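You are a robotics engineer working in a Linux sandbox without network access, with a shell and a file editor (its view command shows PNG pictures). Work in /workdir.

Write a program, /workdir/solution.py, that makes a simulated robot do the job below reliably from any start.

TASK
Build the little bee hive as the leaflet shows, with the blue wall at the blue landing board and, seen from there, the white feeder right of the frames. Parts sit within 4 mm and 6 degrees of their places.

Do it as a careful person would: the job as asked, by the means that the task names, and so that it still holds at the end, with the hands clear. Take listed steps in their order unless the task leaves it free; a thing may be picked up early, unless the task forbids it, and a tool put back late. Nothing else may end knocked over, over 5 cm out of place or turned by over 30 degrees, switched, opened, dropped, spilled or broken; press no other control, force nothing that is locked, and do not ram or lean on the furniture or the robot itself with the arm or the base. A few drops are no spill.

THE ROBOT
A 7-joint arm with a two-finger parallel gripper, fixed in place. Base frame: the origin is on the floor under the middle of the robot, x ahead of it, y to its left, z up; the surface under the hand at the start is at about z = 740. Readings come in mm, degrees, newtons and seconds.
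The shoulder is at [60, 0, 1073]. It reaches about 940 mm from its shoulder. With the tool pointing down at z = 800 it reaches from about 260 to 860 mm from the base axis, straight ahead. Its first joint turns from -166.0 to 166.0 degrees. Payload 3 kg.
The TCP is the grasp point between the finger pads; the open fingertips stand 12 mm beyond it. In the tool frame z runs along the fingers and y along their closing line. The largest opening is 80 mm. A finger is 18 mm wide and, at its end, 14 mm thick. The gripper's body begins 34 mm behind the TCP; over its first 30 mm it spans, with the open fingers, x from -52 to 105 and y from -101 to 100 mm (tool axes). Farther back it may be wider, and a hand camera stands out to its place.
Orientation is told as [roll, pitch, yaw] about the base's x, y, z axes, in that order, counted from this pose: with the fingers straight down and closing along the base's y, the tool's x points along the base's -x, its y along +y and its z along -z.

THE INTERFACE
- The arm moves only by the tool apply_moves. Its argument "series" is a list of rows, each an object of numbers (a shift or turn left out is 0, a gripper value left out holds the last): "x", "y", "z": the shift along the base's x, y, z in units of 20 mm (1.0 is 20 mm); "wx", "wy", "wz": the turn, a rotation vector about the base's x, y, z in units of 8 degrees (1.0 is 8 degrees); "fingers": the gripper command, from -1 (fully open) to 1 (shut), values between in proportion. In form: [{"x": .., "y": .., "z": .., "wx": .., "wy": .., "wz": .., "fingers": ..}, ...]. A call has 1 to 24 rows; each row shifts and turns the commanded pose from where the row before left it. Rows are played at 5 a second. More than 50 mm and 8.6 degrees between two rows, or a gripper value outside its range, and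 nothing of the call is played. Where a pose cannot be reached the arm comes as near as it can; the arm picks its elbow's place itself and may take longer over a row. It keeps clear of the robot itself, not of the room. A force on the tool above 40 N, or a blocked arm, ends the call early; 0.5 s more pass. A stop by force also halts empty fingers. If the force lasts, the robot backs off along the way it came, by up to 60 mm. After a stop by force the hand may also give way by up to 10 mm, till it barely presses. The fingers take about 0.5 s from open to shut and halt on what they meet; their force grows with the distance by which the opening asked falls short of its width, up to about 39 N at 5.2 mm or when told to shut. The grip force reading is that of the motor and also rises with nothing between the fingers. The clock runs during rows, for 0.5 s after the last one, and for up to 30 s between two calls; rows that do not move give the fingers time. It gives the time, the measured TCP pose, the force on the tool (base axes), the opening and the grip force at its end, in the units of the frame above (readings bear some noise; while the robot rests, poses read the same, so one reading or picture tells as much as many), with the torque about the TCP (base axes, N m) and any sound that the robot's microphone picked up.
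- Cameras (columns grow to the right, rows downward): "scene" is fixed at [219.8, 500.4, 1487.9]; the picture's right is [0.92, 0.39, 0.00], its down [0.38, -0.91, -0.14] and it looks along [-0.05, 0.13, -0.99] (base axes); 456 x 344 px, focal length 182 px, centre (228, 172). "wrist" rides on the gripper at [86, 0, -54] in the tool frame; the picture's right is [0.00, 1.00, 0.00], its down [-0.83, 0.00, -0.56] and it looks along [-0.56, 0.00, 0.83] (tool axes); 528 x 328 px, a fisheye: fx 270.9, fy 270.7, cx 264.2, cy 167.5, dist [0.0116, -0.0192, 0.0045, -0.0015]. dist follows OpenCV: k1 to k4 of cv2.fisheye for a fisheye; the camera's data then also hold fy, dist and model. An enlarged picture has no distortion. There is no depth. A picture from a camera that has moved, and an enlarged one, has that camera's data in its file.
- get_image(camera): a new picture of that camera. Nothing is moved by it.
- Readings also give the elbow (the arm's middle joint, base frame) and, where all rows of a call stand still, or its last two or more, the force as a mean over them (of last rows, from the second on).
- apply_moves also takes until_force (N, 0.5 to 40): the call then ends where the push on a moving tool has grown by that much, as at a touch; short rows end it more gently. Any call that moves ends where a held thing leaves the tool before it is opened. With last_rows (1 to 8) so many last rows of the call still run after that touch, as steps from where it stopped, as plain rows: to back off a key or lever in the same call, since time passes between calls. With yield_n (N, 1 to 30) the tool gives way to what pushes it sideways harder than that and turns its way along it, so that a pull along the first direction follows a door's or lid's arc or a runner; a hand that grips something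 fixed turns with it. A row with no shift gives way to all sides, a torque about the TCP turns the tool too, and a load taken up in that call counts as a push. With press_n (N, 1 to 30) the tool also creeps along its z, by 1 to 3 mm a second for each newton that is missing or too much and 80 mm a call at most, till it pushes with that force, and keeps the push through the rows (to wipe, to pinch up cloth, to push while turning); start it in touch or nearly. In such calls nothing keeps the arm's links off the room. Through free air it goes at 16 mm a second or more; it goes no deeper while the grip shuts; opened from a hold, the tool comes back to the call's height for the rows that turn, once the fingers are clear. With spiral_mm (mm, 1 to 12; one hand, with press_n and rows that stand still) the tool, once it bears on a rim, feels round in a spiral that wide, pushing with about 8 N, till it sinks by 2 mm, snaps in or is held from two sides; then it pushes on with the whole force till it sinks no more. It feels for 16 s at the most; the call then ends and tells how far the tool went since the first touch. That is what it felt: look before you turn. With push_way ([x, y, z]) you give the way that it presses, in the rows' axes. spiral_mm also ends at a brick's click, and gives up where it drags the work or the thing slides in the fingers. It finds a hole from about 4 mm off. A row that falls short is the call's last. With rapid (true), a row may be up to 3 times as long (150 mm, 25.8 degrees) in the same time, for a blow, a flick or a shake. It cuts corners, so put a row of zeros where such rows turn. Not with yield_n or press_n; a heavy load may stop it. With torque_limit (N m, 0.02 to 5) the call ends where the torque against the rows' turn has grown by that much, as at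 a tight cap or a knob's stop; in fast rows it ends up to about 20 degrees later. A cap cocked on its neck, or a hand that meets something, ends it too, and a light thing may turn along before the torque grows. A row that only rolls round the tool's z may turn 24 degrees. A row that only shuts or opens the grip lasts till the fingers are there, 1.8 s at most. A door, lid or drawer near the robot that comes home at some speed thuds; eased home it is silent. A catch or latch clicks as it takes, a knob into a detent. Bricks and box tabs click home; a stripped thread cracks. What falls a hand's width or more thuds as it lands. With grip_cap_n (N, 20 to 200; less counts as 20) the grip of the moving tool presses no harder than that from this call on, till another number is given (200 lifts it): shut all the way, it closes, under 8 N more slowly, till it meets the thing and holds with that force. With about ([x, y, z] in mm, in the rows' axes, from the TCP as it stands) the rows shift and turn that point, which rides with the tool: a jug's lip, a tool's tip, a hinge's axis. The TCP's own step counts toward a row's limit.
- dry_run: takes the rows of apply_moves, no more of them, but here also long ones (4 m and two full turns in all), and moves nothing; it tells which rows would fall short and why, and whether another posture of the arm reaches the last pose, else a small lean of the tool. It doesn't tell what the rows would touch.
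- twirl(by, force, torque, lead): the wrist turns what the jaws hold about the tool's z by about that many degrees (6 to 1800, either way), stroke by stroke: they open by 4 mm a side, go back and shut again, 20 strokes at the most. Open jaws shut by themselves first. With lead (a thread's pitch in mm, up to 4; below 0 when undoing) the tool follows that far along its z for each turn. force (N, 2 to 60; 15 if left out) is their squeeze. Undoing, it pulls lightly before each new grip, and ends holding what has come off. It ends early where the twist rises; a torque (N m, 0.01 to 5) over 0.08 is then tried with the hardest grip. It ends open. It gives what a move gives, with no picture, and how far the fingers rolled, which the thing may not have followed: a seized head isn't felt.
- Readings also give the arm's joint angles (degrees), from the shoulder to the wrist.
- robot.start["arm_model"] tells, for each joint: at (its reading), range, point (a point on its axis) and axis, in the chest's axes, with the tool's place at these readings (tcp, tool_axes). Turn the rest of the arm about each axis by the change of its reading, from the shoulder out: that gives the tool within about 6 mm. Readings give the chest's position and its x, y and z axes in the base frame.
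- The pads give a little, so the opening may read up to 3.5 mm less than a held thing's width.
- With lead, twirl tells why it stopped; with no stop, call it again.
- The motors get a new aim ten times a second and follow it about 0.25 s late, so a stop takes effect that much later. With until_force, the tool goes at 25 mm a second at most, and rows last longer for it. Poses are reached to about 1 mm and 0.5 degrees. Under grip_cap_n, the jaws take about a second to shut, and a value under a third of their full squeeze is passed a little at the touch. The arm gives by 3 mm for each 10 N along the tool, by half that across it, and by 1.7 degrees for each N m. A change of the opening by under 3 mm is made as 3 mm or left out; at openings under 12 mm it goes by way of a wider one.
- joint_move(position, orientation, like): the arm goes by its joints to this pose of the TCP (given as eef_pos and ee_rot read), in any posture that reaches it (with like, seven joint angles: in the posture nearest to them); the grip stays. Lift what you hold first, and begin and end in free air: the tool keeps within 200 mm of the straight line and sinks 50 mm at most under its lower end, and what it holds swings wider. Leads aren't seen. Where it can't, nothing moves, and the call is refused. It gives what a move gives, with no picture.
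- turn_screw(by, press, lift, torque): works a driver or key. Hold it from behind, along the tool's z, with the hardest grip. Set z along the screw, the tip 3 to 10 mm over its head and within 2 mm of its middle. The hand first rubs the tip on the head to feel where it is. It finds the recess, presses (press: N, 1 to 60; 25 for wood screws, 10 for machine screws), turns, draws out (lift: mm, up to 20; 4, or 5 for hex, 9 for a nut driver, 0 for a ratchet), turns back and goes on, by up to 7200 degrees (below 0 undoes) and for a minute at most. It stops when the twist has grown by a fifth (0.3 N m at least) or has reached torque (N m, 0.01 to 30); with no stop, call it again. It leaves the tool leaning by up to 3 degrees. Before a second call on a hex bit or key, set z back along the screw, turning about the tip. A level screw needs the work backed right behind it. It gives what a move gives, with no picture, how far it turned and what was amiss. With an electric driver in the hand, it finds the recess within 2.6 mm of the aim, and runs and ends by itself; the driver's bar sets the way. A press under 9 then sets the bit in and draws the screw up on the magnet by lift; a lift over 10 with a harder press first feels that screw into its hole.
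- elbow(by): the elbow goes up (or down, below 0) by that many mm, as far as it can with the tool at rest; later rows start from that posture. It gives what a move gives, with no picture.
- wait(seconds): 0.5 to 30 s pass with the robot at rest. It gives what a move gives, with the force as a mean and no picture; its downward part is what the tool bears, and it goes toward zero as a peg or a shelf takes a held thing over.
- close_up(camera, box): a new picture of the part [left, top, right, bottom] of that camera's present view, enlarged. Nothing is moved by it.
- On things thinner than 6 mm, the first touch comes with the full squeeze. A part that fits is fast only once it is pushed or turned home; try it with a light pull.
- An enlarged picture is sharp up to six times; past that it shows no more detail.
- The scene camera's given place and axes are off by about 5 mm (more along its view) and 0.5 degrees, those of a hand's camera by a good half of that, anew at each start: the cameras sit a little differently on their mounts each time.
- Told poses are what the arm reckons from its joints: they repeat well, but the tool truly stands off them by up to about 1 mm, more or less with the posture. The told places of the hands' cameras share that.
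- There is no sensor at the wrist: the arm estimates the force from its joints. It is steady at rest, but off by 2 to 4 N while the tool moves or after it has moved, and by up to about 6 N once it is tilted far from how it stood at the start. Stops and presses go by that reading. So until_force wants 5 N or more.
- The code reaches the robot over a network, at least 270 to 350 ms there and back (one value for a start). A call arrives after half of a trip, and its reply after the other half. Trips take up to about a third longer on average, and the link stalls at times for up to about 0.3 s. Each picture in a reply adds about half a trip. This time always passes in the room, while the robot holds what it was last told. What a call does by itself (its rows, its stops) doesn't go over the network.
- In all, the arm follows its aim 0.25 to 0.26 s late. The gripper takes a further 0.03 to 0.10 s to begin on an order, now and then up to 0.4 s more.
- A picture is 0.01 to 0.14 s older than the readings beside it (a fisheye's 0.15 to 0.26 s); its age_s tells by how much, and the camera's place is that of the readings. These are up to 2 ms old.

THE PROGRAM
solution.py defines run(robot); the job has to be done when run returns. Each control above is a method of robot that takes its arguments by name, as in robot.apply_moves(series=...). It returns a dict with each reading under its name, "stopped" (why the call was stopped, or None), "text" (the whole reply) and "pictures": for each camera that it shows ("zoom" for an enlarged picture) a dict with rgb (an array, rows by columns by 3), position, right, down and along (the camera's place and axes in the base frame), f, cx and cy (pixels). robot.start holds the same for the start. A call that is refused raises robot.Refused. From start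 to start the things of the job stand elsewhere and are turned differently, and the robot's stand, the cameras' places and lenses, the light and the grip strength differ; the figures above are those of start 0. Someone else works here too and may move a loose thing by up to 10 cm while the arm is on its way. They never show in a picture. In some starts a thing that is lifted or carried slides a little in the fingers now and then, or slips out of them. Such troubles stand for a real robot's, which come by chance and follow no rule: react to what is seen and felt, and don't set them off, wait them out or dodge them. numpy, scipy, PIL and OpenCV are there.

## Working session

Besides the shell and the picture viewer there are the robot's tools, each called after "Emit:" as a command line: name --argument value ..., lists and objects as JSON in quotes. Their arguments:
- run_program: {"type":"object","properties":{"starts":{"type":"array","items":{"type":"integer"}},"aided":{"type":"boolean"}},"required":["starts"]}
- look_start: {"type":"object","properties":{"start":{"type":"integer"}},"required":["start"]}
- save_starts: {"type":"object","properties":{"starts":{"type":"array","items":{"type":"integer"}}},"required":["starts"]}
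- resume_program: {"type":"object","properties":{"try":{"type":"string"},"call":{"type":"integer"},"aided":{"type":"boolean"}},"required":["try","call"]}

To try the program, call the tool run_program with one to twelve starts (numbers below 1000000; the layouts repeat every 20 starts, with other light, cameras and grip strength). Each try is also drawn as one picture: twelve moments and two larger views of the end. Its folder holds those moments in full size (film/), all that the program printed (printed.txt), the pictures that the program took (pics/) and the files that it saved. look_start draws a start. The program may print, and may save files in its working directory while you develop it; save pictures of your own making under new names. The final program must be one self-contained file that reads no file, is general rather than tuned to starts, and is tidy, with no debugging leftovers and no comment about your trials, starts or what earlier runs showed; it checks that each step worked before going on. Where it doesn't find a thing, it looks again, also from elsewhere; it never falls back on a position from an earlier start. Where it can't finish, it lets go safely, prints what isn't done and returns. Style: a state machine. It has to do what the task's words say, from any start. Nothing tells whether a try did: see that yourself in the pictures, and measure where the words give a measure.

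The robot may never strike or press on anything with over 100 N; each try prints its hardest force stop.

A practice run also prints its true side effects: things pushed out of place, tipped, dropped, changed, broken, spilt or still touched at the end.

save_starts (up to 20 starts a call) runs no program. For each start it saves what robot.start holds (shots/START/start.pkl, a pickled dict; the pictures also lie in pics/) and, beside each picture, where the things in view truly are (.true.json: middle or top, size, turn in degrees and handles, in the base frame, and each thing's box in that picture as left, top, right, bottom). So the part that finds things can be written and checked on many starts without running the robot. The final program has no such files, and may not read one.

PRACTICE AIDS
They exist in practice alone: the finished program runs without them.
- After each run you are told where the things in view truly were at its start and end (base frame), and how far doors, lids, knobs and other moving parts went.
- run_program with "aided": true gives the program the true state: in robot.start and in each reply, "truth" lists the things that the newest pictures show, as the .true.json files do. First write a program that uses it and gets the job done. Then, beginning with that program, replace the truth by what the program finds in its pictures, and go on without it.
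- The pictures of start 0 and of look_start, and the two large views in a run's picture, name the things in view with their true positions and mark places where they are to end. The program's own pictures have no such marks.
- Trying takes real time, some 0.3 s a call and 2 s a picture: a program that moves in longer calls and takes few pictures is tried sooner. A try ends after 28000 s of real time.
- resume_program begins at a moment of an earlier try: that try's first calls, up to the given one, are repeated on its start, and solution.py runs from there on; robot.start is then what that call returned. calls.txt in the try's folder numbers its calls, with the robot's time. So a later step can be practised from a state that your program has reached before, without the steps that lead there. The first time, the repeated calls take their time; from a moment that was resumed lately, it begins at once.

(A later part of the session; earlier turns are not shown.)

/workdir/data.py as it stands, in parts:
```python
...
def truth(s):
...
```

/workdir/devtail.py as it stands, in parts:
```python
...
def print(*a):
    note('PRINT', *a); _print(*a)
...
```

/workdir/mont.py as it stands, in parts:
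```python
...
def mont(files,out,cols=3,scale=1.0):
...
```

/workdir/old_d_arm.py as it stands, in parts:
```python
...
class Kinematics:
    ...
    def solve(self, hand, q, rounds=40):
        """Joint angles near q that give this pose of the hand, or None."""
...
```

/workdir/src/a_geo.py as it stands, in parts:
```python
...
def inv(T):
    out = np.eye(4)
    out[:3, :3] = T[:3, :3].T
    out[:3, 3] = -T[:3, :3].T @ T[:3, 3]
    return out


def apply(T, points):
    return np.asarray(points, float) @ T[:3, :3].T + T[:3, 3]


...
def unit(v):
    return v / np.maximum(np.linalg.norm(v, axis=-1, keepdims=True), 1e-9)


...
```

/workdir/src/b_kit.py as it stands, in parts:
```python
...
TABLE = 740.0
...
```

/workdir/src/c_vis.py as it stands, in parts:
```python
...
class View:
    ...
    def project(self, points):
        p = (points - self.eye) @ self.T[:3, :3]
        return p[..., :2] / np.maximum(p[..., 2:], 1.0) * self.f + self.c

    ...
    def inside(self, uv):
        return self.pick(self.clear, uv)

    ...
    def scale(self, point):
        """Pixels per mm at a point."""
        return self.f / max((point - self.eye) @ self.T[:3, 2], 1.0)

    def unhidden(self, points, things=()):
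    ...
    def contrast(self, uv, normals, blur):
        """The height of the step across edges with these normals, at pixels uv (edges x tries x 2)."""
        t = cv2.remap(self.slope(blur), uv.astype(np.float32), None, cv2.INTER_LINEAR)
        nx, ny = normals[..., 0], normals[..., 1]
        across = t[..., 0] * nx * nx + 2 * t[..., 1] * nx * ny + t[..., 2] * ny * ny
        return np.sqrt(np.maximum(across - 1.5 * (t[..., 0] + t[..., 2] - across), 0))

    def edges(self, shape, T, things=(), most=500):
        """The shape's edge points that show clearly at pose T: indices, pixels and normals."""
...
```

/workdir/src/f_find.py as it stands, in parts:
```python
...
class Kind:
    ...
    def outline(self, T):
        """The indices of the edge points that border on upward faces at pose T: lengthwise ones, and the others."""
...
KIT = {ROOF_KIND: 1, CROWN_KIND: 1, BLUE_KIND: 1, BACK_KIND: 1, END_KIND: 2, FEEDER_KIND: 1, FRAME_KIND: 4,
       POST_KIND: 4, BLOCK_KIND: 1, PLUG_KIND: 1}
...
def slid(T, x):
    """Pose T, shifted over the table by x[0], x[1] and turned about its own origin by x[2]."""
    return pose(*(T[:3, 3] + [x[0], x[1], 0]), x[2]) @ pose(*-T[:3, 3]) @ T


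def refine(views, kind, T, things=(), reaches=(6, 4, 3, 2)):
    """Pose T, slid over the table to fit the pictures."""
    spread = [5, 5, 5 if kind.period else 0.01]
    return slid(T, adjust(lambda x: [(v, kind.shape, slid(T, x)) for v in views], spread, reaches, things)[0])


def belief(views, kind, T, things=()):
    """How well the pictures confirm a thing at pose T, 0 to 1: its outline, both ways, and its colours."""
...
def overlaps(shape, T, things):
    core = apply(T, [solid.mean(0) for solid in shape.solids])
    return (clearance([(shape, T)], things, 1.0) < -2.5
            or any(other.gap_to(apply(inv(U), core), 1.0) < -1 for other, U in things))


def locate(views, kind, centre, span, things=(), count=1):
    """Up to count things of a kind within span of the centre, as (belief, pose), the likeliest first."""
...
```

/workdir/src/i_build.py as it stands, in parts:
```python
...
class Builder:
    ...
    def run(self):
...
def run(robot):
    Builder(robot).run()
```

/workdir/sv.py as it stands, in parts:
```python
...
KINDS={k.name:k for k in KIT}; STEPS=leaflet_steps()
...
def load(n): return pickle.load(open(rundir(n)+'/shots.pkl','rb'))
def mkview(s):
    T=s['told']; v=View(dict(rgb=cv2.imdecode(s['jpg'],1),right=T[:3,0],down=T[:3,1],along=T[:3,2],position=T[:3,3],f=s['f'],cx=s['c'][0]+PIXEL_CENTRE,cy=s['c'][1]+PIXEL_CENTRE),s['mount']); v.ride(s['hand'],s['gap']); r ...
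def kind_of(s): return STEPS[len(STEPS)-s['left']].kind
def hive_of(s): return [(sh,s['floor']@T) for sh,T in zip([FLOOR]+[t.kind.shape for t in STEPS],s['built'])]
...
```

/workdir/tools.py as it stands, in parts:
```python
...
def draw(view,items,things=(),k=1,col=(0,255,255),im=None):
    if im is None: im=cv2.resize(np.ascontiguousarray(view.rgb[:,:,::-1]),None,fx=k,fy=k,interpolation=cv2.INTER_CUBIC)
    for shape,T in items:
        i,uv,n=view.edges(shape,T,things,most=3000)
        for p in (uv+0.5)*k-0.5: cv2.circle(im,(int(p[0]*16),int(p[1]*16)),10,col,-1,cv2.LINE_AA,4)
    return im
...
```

View /workdir/pics/m.png

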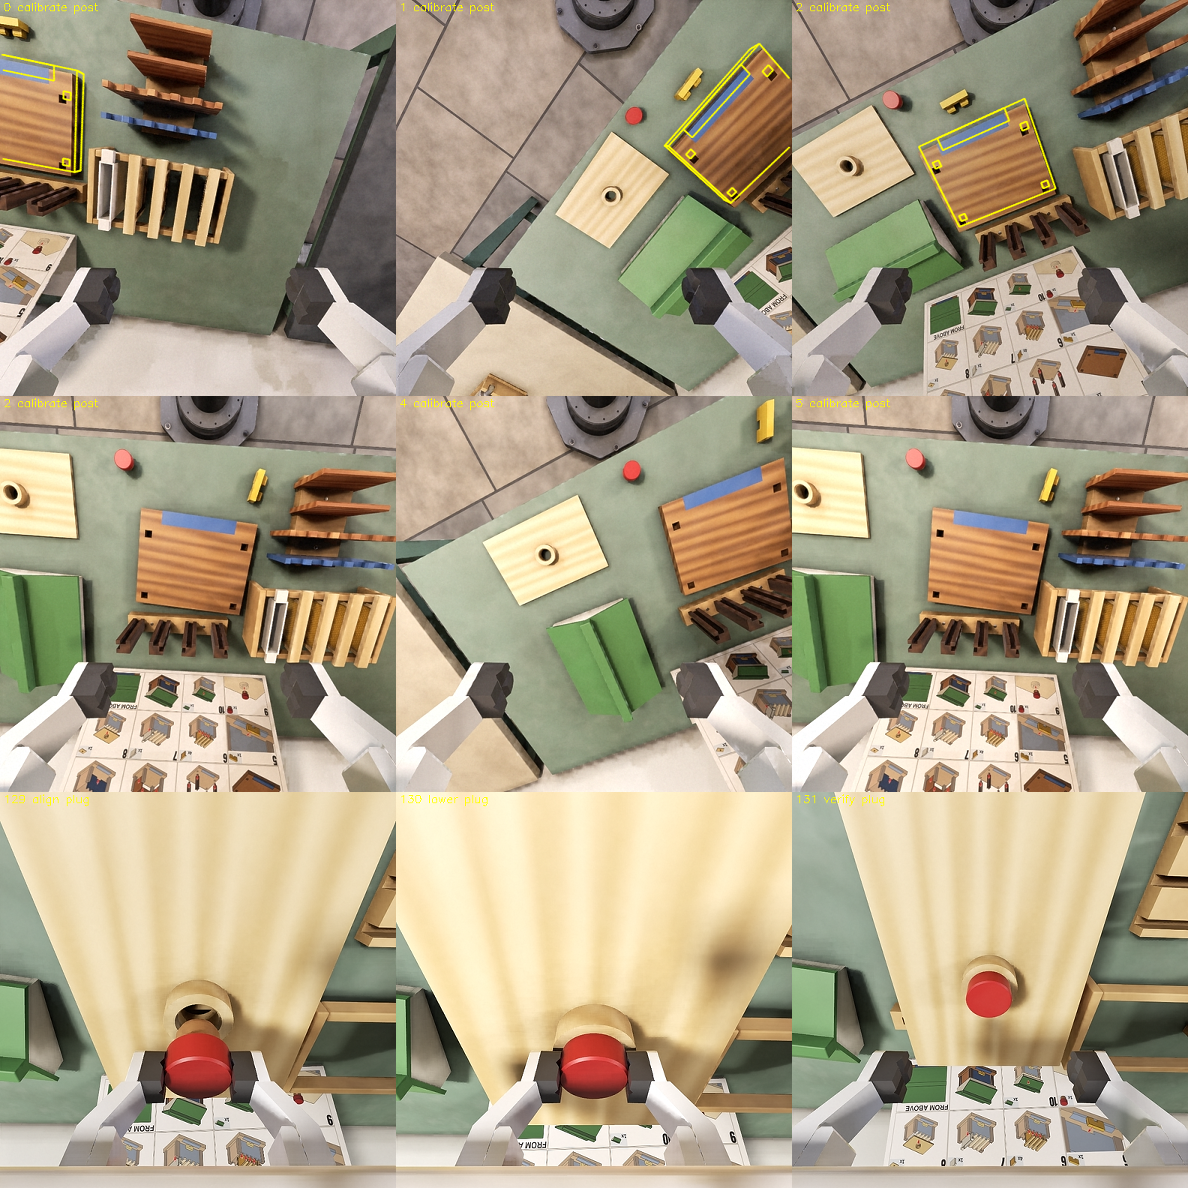

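```bash
cd /workdir; export OMP_NUM_THREADS=1; cat > mkset.py <<'EOF'
# builds cases: (run, shot, kind name, pose, things spec, label, tag)
from sv import *
from data import truth
import os
NM={'post':'post','end wall':'end','notched wall':'back','blue wall':'blue','frame':'frame','feeder':'feeder','entrance block':'block','crown board':'crown'}
def things_of(s,but=None):
    out=hive_of(s)
    for n,T in s['loose']:
        if but is None or np.linalg.norm(T[:3,3]-but[:3,3])>12 : out.append((KINDS[n].shape,T))
    return out
def cases(run):
    S=load(run); st=int(run.split('start')[1]); tr=truth(st); rng=np.random.default_rng(1); out=[]
    first=next((s for s in S if s['name']=='approach'),None)
    if first is None: return out
    known=first['loose']
    def istrue(k,T):
        if k.name in NM: return any(np.linalg.norm(T[:3,3]-U[:3,3])<7 for U in tr.get(NM[k.name],[]))
        return any(n==k.name and np.linalg.norm(T[:3,3]-U[:3,3])<8 for n,U in known)
    nsurv=0
    for i,s in enumerate(S):
        if s['name']=='survey' and nsurv<14:
            nsurv+=1; v=mkview(s)
            mid=v.eye+v.T[:3,2]*(TABLE+50-v.eye[2])/v.T[2,2]
            for k in KIT:
                others=[(KINDS[n].shape,T) for n,T in known if n!=k.name and istrue(KINDS[n],T)]+hive_of(s)
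                for r,T in locate([v],k,mid,220,others,KIT[k]+1):
                    c=apply(T,k.shape.corners); vis=v.inside(v.project(c)).mean()
                    ok=istrue(k,T)
                    if ok and vis<0.9: continue
                    if not ok and any(n==k.name and overlaps(k.shape,T,[(k.shape,U)]) for n,U in known if istrue(k,U)): continue
                    out.append((run,i,k.name,T,[(n,U) for n,U in known if n!=k.name and istrue(KINDS[n],U)],ok,'survey'))
        if s['name'] in('approach','grasp','verify') and s['held'] is None:
            v=mkview(s); k=kind_of(s); T=s['part']; spec=[(n,U) for n,U in s['loose'] if np.linalg.norm(U[:3,3]-T[:3,3])>12]
            th=hive_of(s)+[(KINDS[n].shape,U) for n,U in spec]
            U=refine([v],k,T,th,(8,5,3,2)); out.append((run,i,k.name,U,spec,True,s['name']))
            if s['name']!='verify':
                a=rng.uniform(0,6.3); d=rng.uniform(15,50); W=slid(T,[d*np.cos(a),d*np.sin(a),rng.uniform(-20,20)])
                W=refine([v],k,W,th,(8,5,3,2))
                if not overlaps(k.shape,W,th) and np.linalg.norm(W[:3,3]-T[:3,3])>10: out.append((run,i,k.name,W,spec,False,'moved'))
            elif s['left']>1:
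                n=STEPS[len(STEPS)-s['left']+1]; W=s['floor']@n.seats[0]; spec=spec+[(k.name,T)]
                W=refine([v],n.kind,W,th+[(k.shape,T)],(8,5,3,2)); out.append((run,i,n.kind.name,W,spec,False,'empty'))
    return out
if __name__=='__main__':
    runs=[os.path.basename(d) for d in sorted(glob.glob('runs/*')) if os.path.exists(d+'/shots.pkl')]
    from multiprocessing import Pool
    with Pool(2) as p: C=sum(p.map(cases,runs,1),[])
    pickle.dump(C,open('cases.pkl','wb')); print(len(C),sum(c[5] for c in C))
EOF
time python mkset.py
```

```text
2323 722
real	4m33.278s
user	8m30.873s
sys	0m3.122s
```

```bash
cd /workdir; export OMP_NUM_THREADS=1; cat > feat.py <<'EOF'
from sv import *
C=pickle.load(open('cases.pkl','rb'))
def work(run):
    S=load(run); out=[]; last=None
    for n,(r,i,kn,T,spec,ok,tag) in enumerate(C):
        if r!=run: continue
        if last!=i: v=mkview(S[i]); last=i; hsv=cv2.cvtColor(cv2.GaussianBlur(v.rgb.astype(np.float32)/255,(0,0),0.8),cv2.COLOR_RGB2HSV); hsv[...,0]=(hsv[...,0]+30)%360-30; lg=cv2.GaussianBlur(np.log(v.rgb.astype(np.float32)+25),(0,0),0.8)
        k=KINDS[kn]; sh=k.shape; th=hive_of(S[i])+[(KINDS[a].shape,U) for a,U in spec]
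        j,uv,nr=v.edges(sh,T,th,most=600)
        d=dict(n=n,old=belief([v],k,T,th),scale=v.scale(apply(T,sh.centre)),cnt=len(j))
        if len(j)>=8:
            te=unit(apply(inv(T),v.eye)-sh.points[j]); f1=np.sum(sh.n1[j]*te,1); f2=np.sum(sh.n2[j]*te,1)
            steps=np.arange(-12,12.01,0.5); al=nr[:,None,::-1]*[1,-1]; tries=uv[:,None]+steps[None,:,None]*nr[:,None]
            d['prof']=np.mean([v.contrast(tries+q*al,nr[:,None],0.8) for q in (-1.5,0,1.5)],0).astype(np.float16)
            d['col']=cv2.remap(lg,tries[:,::2].astype(np.float32),None,cv2.INTER_LINEAR).astype(np.float16)
            d.update(j=j,f1=f1,f2=f2,z=apply(T,sh.points[j])[:,2]-TABLE,nr=nr,uv=uv,top=np.isin(j,np.concatenate(k.outline(T))))
        d['hsv']=[]
        for col,pts in k.spots:
            P=apply(T,pts); u=v.project(P); m=v.inside(u)&v.unhidden(P,th); u=(u[m]+0.5).astype(int); d['hsv'].append(hsv[u[:,1],u[:,0]])
        out.append(d)
    return out
if __name__=='__main__':
    from multiprocessing import Pool
    with Pool(2) as p: F=sum(p.map(work,sorted({c[0] for c in C}),1),[])
    F.sort(key=lambda d:d['n']); pickle.dump(F,open('feat.pkl','wb'))
EOF
time python feat.py; cat > t21.py <<'EOF'
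from sv import *
C=pickle.load(open('cases.pkl','rb')); F=pickle.load(open('feat.pkl','rb'))
for k in KIT:
    H=np.vstack([d['hsv'][0] for c,d in zip(C,F) if c[2]==k.name and c[5]])
    print(f"{k.name:15s}",k.spots[0][0],*[np.percentile(H[:,a],[2,10,50,90,98]) for a in range(3)])
def report(score):
    for k in KIT:
        row=f"{k.name:15s}"
        for tags,ok in ((('survey',),1),(('approach',),1),(('grasp',),1),(('verify',),1),(('survey',),0),(('moved','empty'),0)):
            x=np.array([score(c,d) for c,d in zip(C,F) if c[2]==k.name and c[5]==ok and c[6] in tags])
            row+=' |'+(' '.join(f"{100*q:3.0f}" for q in (np.percentile(x,[0,10,50]) if ok else np.percentile(x,[90,98,100]))) if len(x) else ' '*11)
        print(row)
if __name__=='__main__': report(lambda c,d:d['old'])
EOF
python t21.py
```

```text
roof            (78, 140, 0.22, 1.0, 0.15, 1.0) [ 81.25  93.89 101.7  106.52 107.42] [0.22 0.27 0.4  0.46 0.48] [0.43 0.48 0.65 0.79 0.86]
crown board     (30, 68, 0.06, 0.58, 0.5, 1.0) [34.49 38.94 44.36 58.22 60.06] [0.1  0.15 0.25 0.38 0.43] [0.74 0.84 0.97 1.   1.  ]
blue wall       (198, 250, 0.14, 1.0, 0.15, 1.0) [214.11 215.22 217.08 219.29 221.7 ] [0.32 0.38 0.48 0.52 0.54] [0.45 0.57 0.67 0.79 0.84]
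notched wall    (10, 38, 0.28, 0.9, 0.25, 1.0) [22.35 23.55 26.83 33.13 37.22] [0.41 0.47 0.57 0.64 0.69] [0.46 0.63 0.77 0.87 0.93]
end wall        (10, 38, 0.28, 0.9, 0.25, 1.0) [22.34 23.24 26.71 30.8  34.04] [0.44 0.47 0.56 0.63 0.68] [0.46 0.67 0.76 0.85 0.91]
feeder          (-30, 330, 0.0, 0.27, 0.55, 1.0) [28.85 30.91 37.66 72.53 81.57] [0.02 0.04 0.06 0.12 0.16] [0.73 0.82 0.95 1.   1.  ]
frame           (30, 68, 0.06, 0.58, 0.5, 1.0) [36.43 37.61 40.89 45.95 48.25] [0.23 0.27 0.37 0.45 0.49] [0.61 0.76 0.87 0.96 1.  ]
post            (0, 38, 0.2, 0.9, 0.05, 0.66) [19.96 21.01 23.33 25.54 26.98] [0.29 0.38 0.49 0.57 0.6 ] [0.28 0.34 0.42 0.52 0.59]
entrance block  (39, 66, 0.33, 1.0, 0.4, 1.0) [40.24 42.4  49.5  53.71 85.22] [0.17 0.53 0.63 0.73 0.76] [0.47 0.63 0.89 1.   1.  ]
plug            (-18, 14, 0.27, 1.0, 0.25, 1.0) [1.45 1.78 2.57 6.11 7.27] [0.43 0.48 0.64 0.74 0.81] [0.63 0.76 0.85 0.94 0.99]
roof            | 69  81  85 | 66  68  74 | 68  69  73 | 63  63  63 |            |  6   7   7
crown board     | 40  46  83 | 83  83  84 | 77  78  82 | 78  79  79 | 37  45  51 | 10  12  12
blue wall       | 66  70  74 | 69  71  77 | 68  68  70 | 67  71  78 | 30  37  38 |  5   5   5
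notched wall    | 59  61  69 | 64  70  74 | 64  68  72 | 63  69  74 | 26  30  32 | 18  25  25
end wall        | 37  48  63 |  4  63  75 | 62  76  82 | 44  60  64 | 42  52  72 | 15  18  19
feeder          | 53  64  79 | 70  70  70 | 66  67  73 | 29  29  29 | 32  41  47 | 19  23  24
frame           | 33  64  84 |  0  68  82 | 64  74  85 |  0  41  63 | 59  63  74 | 11  12  13
post            | 57  75  79 |  3  73  80 | 11  27  77 | 14  78  83 | 41  54  60 | 17  27  34
entrance block  | 62  69  79 |  0  47  83 |  0  39  81 | 71  72  74 | 38  56  63 |  2   3   3
plug            | 52  53  65 | 85  85  85 | 87  87  87 | 77  77  77 | 62  68  70 |  2   2   2
real	0m32.904s
user	0m57.757s
sys	0m2.945s
```

```bash
cd /workdir; export OMP_NUM_THREADS=1; cat > cv.py <<'EOF'
from t21 import *
CACHE={}
def tile(n,txt='',size=200):
    run,i,kn,T,spec,ok,tag=C[n]
    if run not in CACHE: CACHE[run]=load(run)
    s=CACHE[run][i]; v=mkview(s); sh=KINDS[kn].shape; th=hive_of(s)+[(KINDS[a].shape,U) for a,U in spec]
    uv=v.project(apply(T,sh.corners)); uv=np.clip(uv,0,[v.width,v.height]); c=(uv.min(0)+uv.max(0))/2; h=max((uv.max(0)-uv.min(0)).max()/2*1.25,30); k=size/2/h
    M=np.array([[k,0,size/2-k*c[0]],[0,k,size/2-k*c[1]]]); im=cv2.warpAffine(np.ascontiguousarray(v.rgb[:,:,::-1]),M,(size,size),flags=cv2.INTER_CUBIC)
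    j,u,_=v.edges(sh,T,th,most=90)
    for p in u@M[:,:2].T+M[:,2]: cv2.circle(im,(int(p[0]*16),int(p[1]*16)),10,(0,255,255),-1,cv2.LINE_AA,4)
    cv2.putText(im,f"{n} {kn[:5]} {tag[:4]} {txt}",(2,12),0,0.42,(255,0,255),1); return im
def worst(score,npos=18,nneg=18,skip=()):
    sc=np.array([score(c,d) for c,d in zip(C,F)]); ok=np.array([c[5] for c in C])
    pos=[n for n in np.argsort(sc) if ok[n] and n not in skip][:npos]; neg=[n for n in np.argsort(-sc) if not ok[n] and n not in skip][:nneg]
    mont([tile(n,f'{sc[n]:.2f}') for n in pos+neg],'pics/m.png',6,1.0)
if __name__=='__main__': worst(lambda c,d:d['old'],24,12)
EOF
python cv.py
```

```text
roof            (78, 140, 0.22, 1.0, 0.15, 1.0) [ 81.25  93.89 101.7  106.52 107.42] [0.22 0.27 0.4  0.46 0.48] [0.43 0.48 0.65 0.79 0.86]
crown board     (30, 68, 0.06, 0.58, 0.5, 1.0) [34.49 38.94 44.36 58.22 60.06] [0.1  0.15 0.25 0.38 0.43] [0.74 0.84 0.97 1.   1.  ]
blue wall       (198, 250, 0.14, 1.0, 0.15, 1.0) [214.11 215.22 217.08 219.29 221.7 ] [0.32 0.38 0.48 0.52 0.54] [0.45 0.57 0.67 0.79 0.84]
notched wall    (10, 38, 0.28, 0.9, 0.25, 1.0) [22.35 23.55 26.83 33.13 37.22] [0.41 0.47 0.57 0.64 0.69] [0.46 0.63 0.77 0.87 0.93]
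end wall        (10, 38, 0.28, 0.9, 0.25, 1.0) [22.34 23.24 26.71 30.8  34.04] [0.44 0.47 0.56 0.63 0.68] [0.46 0.67 0.76 0.85 0.91]
feeder          (-30, 330, 0.0, 0.27, 0.55, 1.0) [28.85 30.91 37.66 72.53 81.57] [0.02 0.04 0.06 0.12 0.16] [0.73 0.82 0.95 1.   1.  ]
frame           (30, 68, 0.06, 0.58, 0.5, 1.0) [36.43 37.61 40.89 45.95 48.25] [0.23 0.27 0.37 0.45 0.49] [0.61 0.76 0.87 0.96 1.  ]
post            (0, 38, 0.2, 0.9, 0.05, 0.66) [19.96 21.01 23.33 25.54 26.98] [0.29 0.38 0.49 0.57 0.6 ] [0.28 0.34 0.42 0.52 0.59]
entrance block  (39, 66, 0.33, 1.0, 0.4, 1.0) [40.24 42.4  49.5  53.71 85.22] [0.17 0.53 0.63 0.73 0.76] [0.47 0.63 0.89 1.   1.  ]
plug            (-18, 14, 0.27, 1.0, 0.25, 1.0) [1.45 1.78 2.57 6.11 7.27] [0.43 0.48 0.64 0.74 0.81] [0.63 0.76 0.85 0.94 0.99]
```

View /workdir/pics/m.png

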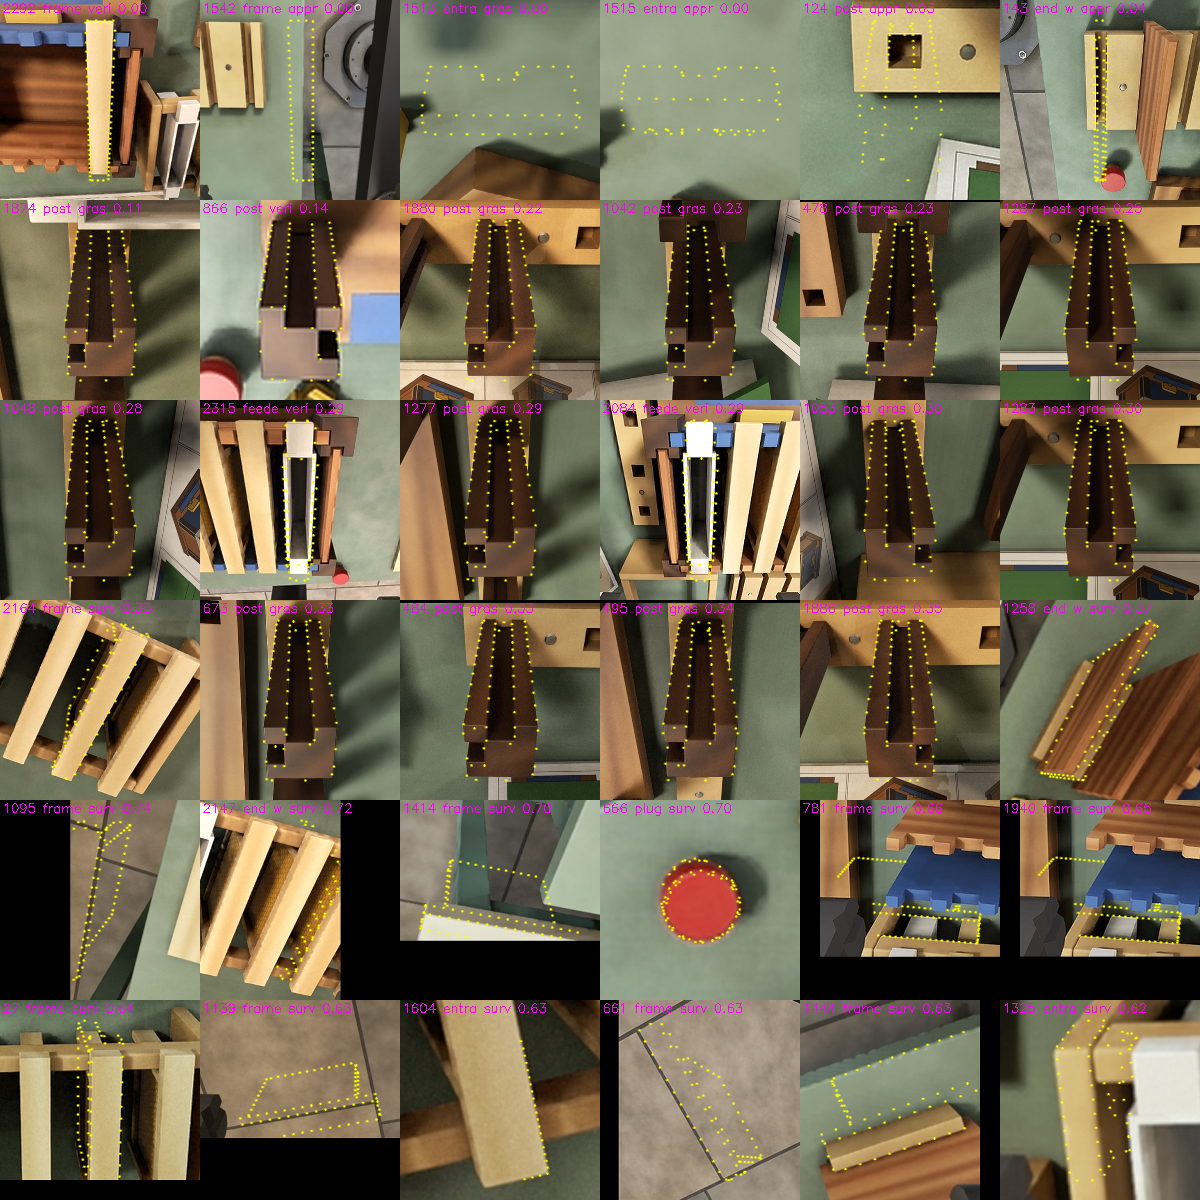

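```bash
cd /workdir; export OMP_NUM_THREADS=1; sed -i 's/^for k in KIT:$/for k in KIT if __name__=="__main__" else ():/' t21.py; cat > t22.py <<'EOF'
from cv import *
for n in (1542,1513,1515,124,143): C[n]=C[n][:5]+(False,'moved')
for n,c in enumerate(C):
    if c[2]=='plug' and c[0]=='012_start6' and np.linalg.norm(c[3][:2,3]-[441,212])<6: C[n]=c[:5]+(True,c[6])
EYE={}
for c in C:
    if c[0] not in EYE: EYE[c[0]]=[(s['told']@s['mount'],s['f']) for s in load(c[0])]
steps=np.arange(-12,12.01,0.5)
def hits(c,d,mm=1.0,px=1.4,thr=0.06,dom=0.5):
    sh=KINDS[c[2]].shape; Tc,f=EYE[c[0]][c[1]]; P=apply(c[3],sh.points[d['j']]); sc=f/((P-Tc[:3,3])@Tc[:3,2])
    slack=np.clip(mm*sc,px,5)[:,None]; p=d['prof'].astype(float); a=np.abs(steps)[None]
    peak=np.zeros(p.shape,bool); peak[:,1:-1]=(p[:,1:-1]>p[:,:-2])&(p[:,1:-1]>=p[:,2:])
    near=np.where(peak&(a<=slack),p,0).max(1); far=np.where(a<=2.4*slack,p,0).max(1)
    return (near>thr)&(near>=dom*far),near
def colour(c,d):
    k=KINDS[c[2]]; r=[]
    for (col,_),h in zip(k.spots,d['hsv']):
        ok=np.all((h>=col[::2])&(h<=col[1::2]),1); r.append((ok.sum()+0.5)/(len(ok)+1))
    return np.mean(r)
def groups(c,d,h,w):
    sh=KINDS[c[2]].shape; ax=np.abs(sh.tangents[d['j']]).argmax(1)
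    return np.array([(h*w)[ax==a].sum() for a in range(3)]),np.array([w[ax==a].sum() for a in range(3)])
def auc(score,name=''):
    sc=np.array([score(c,d) if d['cnt']>=8 else 0 for c,d in zip(C,F)]); ok=np.array([c[5] for c in C])
    best=min((np.sum(sc[ok]<t)+np.sum(sc[~ok]>=t),t) for t in np.arange(0.1,0.9,0.01)); t1=np.percentile(sc[ok],1)
    print(name,'errors',best[0],'at',round(best[1],2),'| pos 0/1/5%',np.percentile(sc[ok],[0,1,5]),'neg above pos1%',np.sum(sc[~ok]>t1)); return sc
def s_all(c,d,**k):
    h,_=hits(c,d,**k); return h.mean()*colour(c,d)
def s_top(c,d,**k):
    h,_=hits(c,d,**k); return h[d['top']].sum()/(d['top'].sum()+3)*colour(c,d)
def s_sil(c,d,**k):
    h,_=hits(c,d,**k); m=(d['f1']*d['f2']<0)&(d['z']>(26 if c[2] in('post','end wall','blue wall','notched wall') else -1)); return h[m].sum()/(m.sum()+3)*colour(c,d)
if __name__=='__main__':
    auc(lambda c,d:d['old'],'old')
    for nm,f in (('all',s_all),('top',s_top),('sil',s_sil)):
        for k in (dict(),dict(mm=0.6),dict(mm=1.4),dict(dom=0.8),dict(dom=0.25),dict(thr=0.1),dict(thr=0.04),dict(px=1.0)): auc(lambda c,d:f(c,d,**k),nm+str(k))
EOF
python t22.py
```

```text
old errors 94 at 0.6 | pos 0/1/5% [0.   0.28 0.5 ] neg above pos1% 546
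all{} errors 40 at 0.52 | pos 0/1/5% [0.1  0.45 0.58] neg above pos1% 75
all{'mm': 0.6} errors 38 at 0.53 | pos 0/1/5% [0.1  0.43 0.55] neg above pos1% 57
all{'mm': 1.4} errors 51 at 0.59 | pos 0/1/5% [0.1  0.47 0.61] neg above pos1% 104
all{'dom': 0.8} errors 54 at 0.51 | pos 0/1/5% [0.1  0.39 0.52] neg above pos1% 121
all{'dom': 0.25} errors 33 at 0.55 | pos 0/1/5% [0.1  0.48 0.63] neg above pos1% 58
all{'thr': 0.1} errors 39 at 0.51 | pos 0/1/5% [0.1  0.44 0.57] neg above pos1% 78
all{'thr': 0.04} errors 41 at 0.55 | pos 0/1/5% [0.1  0.46 0.59] neg above pos1% 75
all{'px': 1.0} errors 38 at 0.53 | pos 0/1/5% [0.1  0.45 0.59] neg above pos1% 75
top{} errors 102 at 0.57 | pos 0/1/5% [0.09 0.38 0.52] neg above pos1% 418
top{'mm': 0.6} errors 95 at 0.57 | pos 0/1/5% [0.09 0.37 0.48] neg above pos1% 353
top{'mm': 1.4} errors 125 at 0.63 | pos 0/1/5% [0.09 0.39 0.53] neg above pos1% 516
top{'dom': 0.8} errors 125 at 0.53 | pos 0/1/5% [0.09 0.36 0.47] neg above pos1% 418
top{'dom': 0.25} errors 82 at 0.6 | pos 0/1/5% [0.09 0.39 0.57] neg above pos1% 438
top{'thr': 0.1} errors 98 at 0.57 | pos 0/1/5% [0.09 0.37 0.52] neg above pos1% 428
top{'thr': 0.04} errors 111 at 0.58 | pos 0/1/5% [0.09 0.4  0.53] neg above pos1% 416
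top{'px': 1.0} errors 101 at 0.56 | pos 0/1/5% [0.09 0.38 0.53] neg above pos1% 423
sil{} errors 43 at 0.6 | pos 0/1/5% [0.1  0.4  0.63] neg above pos1% 161
sil{'mm': 0.6} errors 43 at 0.59 | pos 0/1/5% [0.1  0.37 0.62] neg above pos1% 172
sil{'mm': 1.4} errors 38 at 0.62 | pos 0/1/5% [0.1  0.45 0.68] neg above pos1% 165
sil{'dom': 0.8} errors 45 at 0.58 | pos 0/1/5% [0.09 0.35 0.61] neg above pos1% 204
sil{'dom': 0.25} errors 45 at 0.59 | pos 0/1/5% [0.1  0.46 0.64] neg above pos1% 133
sil{'thr': 0.1} errors 44 at 0.59 | pos 0/1/5% [0.09 0.4  0.63] neg above pos1% 152
sil{'thr': 0.04} errors 45 at 0.61 | pos 0/1/5% [0.1  0.4  0.63] neg above pos1% 188
sil{'px': 1.0} errors 42 at 0.6 | pos 0/1/5% [0.1  0.4  0.63] neg above pos1% 161
```

```bash
cd /workdir; export OMP_NUM_THREADS=1; cat > t23.py <<'EOF'
from t22 import *
K=dict(mm=0.8,dom=0.25,thr=0.07)
def s1(c,d,p=0.5,prior=3,cp=1.0,low=1.0,sil=1.0):
    h,near=hits(c,d,**K); w=np.where(d['z']<26,low,1.0) if c[2] in('post','end wall','blue wall','notched wall') else np.ones(len(h))
    w=w*np.where(d['f1']*d['f2']<0,sil,1)
    a,b=groups(c,d,h,w); wt=b**p/np.sum(b**p); r=(a+0.3*prior)/(b+prior)
    return np.prod(r**wt)*colour(c,d)**cp
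def s2(c,d,**k):
    # direction in the picture: weakest direction of the support
    h,near=hits(c,d,**K); n=d['nr']; A=(n*h[:,None]).T@n; B=n.T@n+np.eye(2)*k.get('prior',2)
    ev=np.linalg.eigvals(np.linalg.solve(B,A)).real
    return (h.mean()**(1-k.get('q',0.3)))*max(ev.min(),0)**k.get('q',0.3)*colour(c,d)**k.get('cp',1)
if __name__=='__main__':
    for k in (dict(),dict(p=1),dict(p=0),dict(prior=8),dict(cp=0.5),dict(cp=2),dict(low=0.2),dict(sil=2),dict(sil=2,low=0.2),dict(sil=3,low=0.2,p=0.7,prior=10)): auc(lambda c,d:s1(c,d,**k),str(k))
    for k in (dict(q=0),dict(),dict(q=0.5),dict(q=0.15)): auc(lambda c,d:s2(c,d,**k),'s2'+str(k))
    worst(lambda c,d:s1(c,d,sil=2,low=0.2,p=0.7) if d['cnt']>=8 else 0,18,18)
EOF
python t23.py
```

```text
{} errors 30 at 0.51 | pos 0/1/5% [0.09 0.39 0.56] neg above pos1% 73
{'p': 1} errors 30 at 0.52 | pos 0/1/5% [0.1  0.44 0.58] neg above pos1% 58
{'p': 0} errors 36 at 0.48 | pos 0/1/5% [0.09 0.35 0.5 ] neg above pos1% 82
{'prior': 8} errors 28 at 0.5 | pos 0/1/5% [0.09 0.41 0.56] neg above pos1% 53
{'cp': 0.5} errors 37 at 0.54 | pos 0/1/5% [0.29 0.41 0.59] neg above pos1% 81
{'cp': 2} errors 34 at 0.46 | pos 0/1/5% [0.01 0.35 0.51] neg above pos1% 65
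{'low': 0.2} errors 37 at 0.51 | pos 0/1/5% [0.09 0.39 0.54] neg above pos1% 82
{'sil': 2} errors 36 at 0.5 | pos 0/1/5% [0.09 0.4  0.56] neg above pos1% 59
{'sil': 2, 'low': 0.2} errors 40 at 0.53 | pos 0/1/5% [0.09 0.4  0.54] neg above pos1% 71
{'sil': 3, 'low': 0.2, 'p': 0.7, 'prior': 10} errors 36 at 0.48 | pos 0/1/5% [0.09 0.41 0.57] neg above pos1% 65
s2{'q': 0} errors 29 at 0.53 | pos 0/1/5% [0.1  0.46 0.61] neg above pos1% 58
s2{} errors 32 at 0.5 | pos 0/1/5% [0.09 0.41 0.54] neg above pos1% 57
s2{'q': 0.5} errors 43 at 0.49 | pos 0/1/5% [0.09 0.34 0.5 ] neg above pos1% 93
s2{'q': 0.15} errors 24 at 0.52 | pos 0/1/5% [0.1  0.45 0.57] neg above pos1% 47
```

View /workdir/pics/m.png

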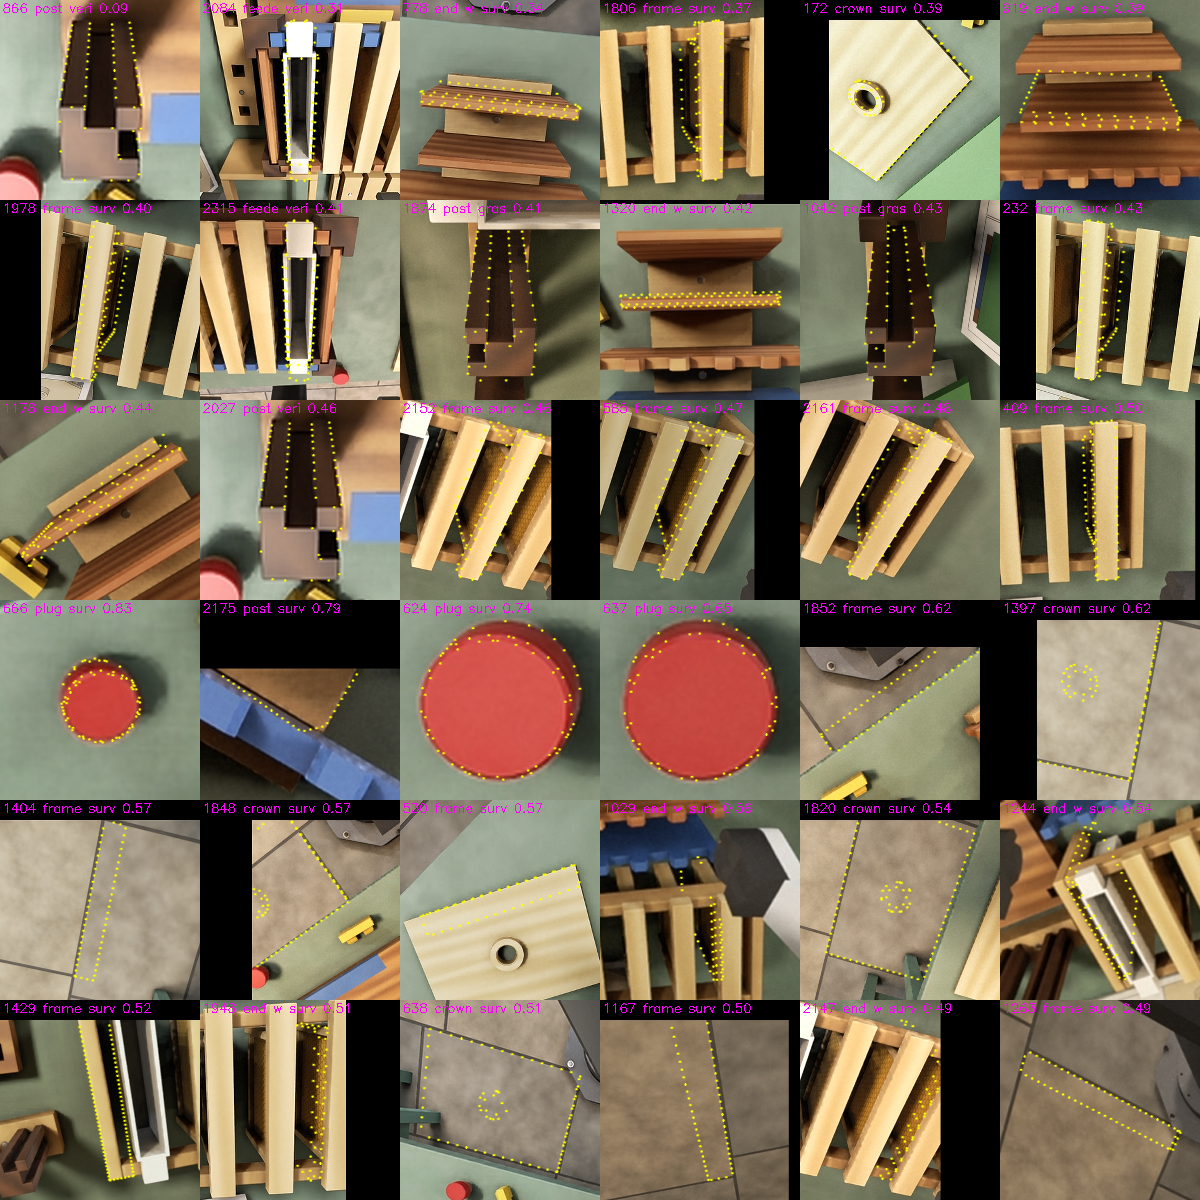

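```bash
cd /workdir; export OMP_NUM_THREADS=1; cat > t24.py <<'EOF'
from cv import *
ims=[]
for n in (2315,2292):
    run,i,kn,T,spec,ok,tag=C[n]; s=load(run)[i]; v=mkview(s); print(run,i,v.rgb.shape,v.f,inv(s['floor'])@T,(inv(T)@v.T)[:3,3])
    sh=KINDS[kn].shape; uv=v.project(apply(T,sh.corners)); lo=np.maximum(uv.min(0)-[60,25],0).astype(int); hi=(uv.max(0)+[60,25]).astype(int)
    im=draw(v,[(sh,T)],hive_of(s),3); ims.append(im[lo[1]*3:hi[1]*3,lo[0]*3:hi[0]*3])
mont(ims,'pics/m.png',2,1.0)
EOF
python t24.py
```

```text
012_start6 128 (528, 528, 3) 275.1 [[ -0.     1.    -0.    72.52]
 [ -1.    -0.    -0.    15.66]
 [ -0.     0.     1.   139.6 ]
 [  0.     0.     0.     1.  ]] [-83.57  -1.75 144.71]
012_start6 100 (528, 528, 3) 275.1 [[ -0.     1.     0.   -72.02]
 [ -1.    -0.     0.    13.38]
 [  0.     0.     1.   137.8 ]
 [  0.     0.     0.     1.  ]] [ 84.61   0.66 150.31]
```

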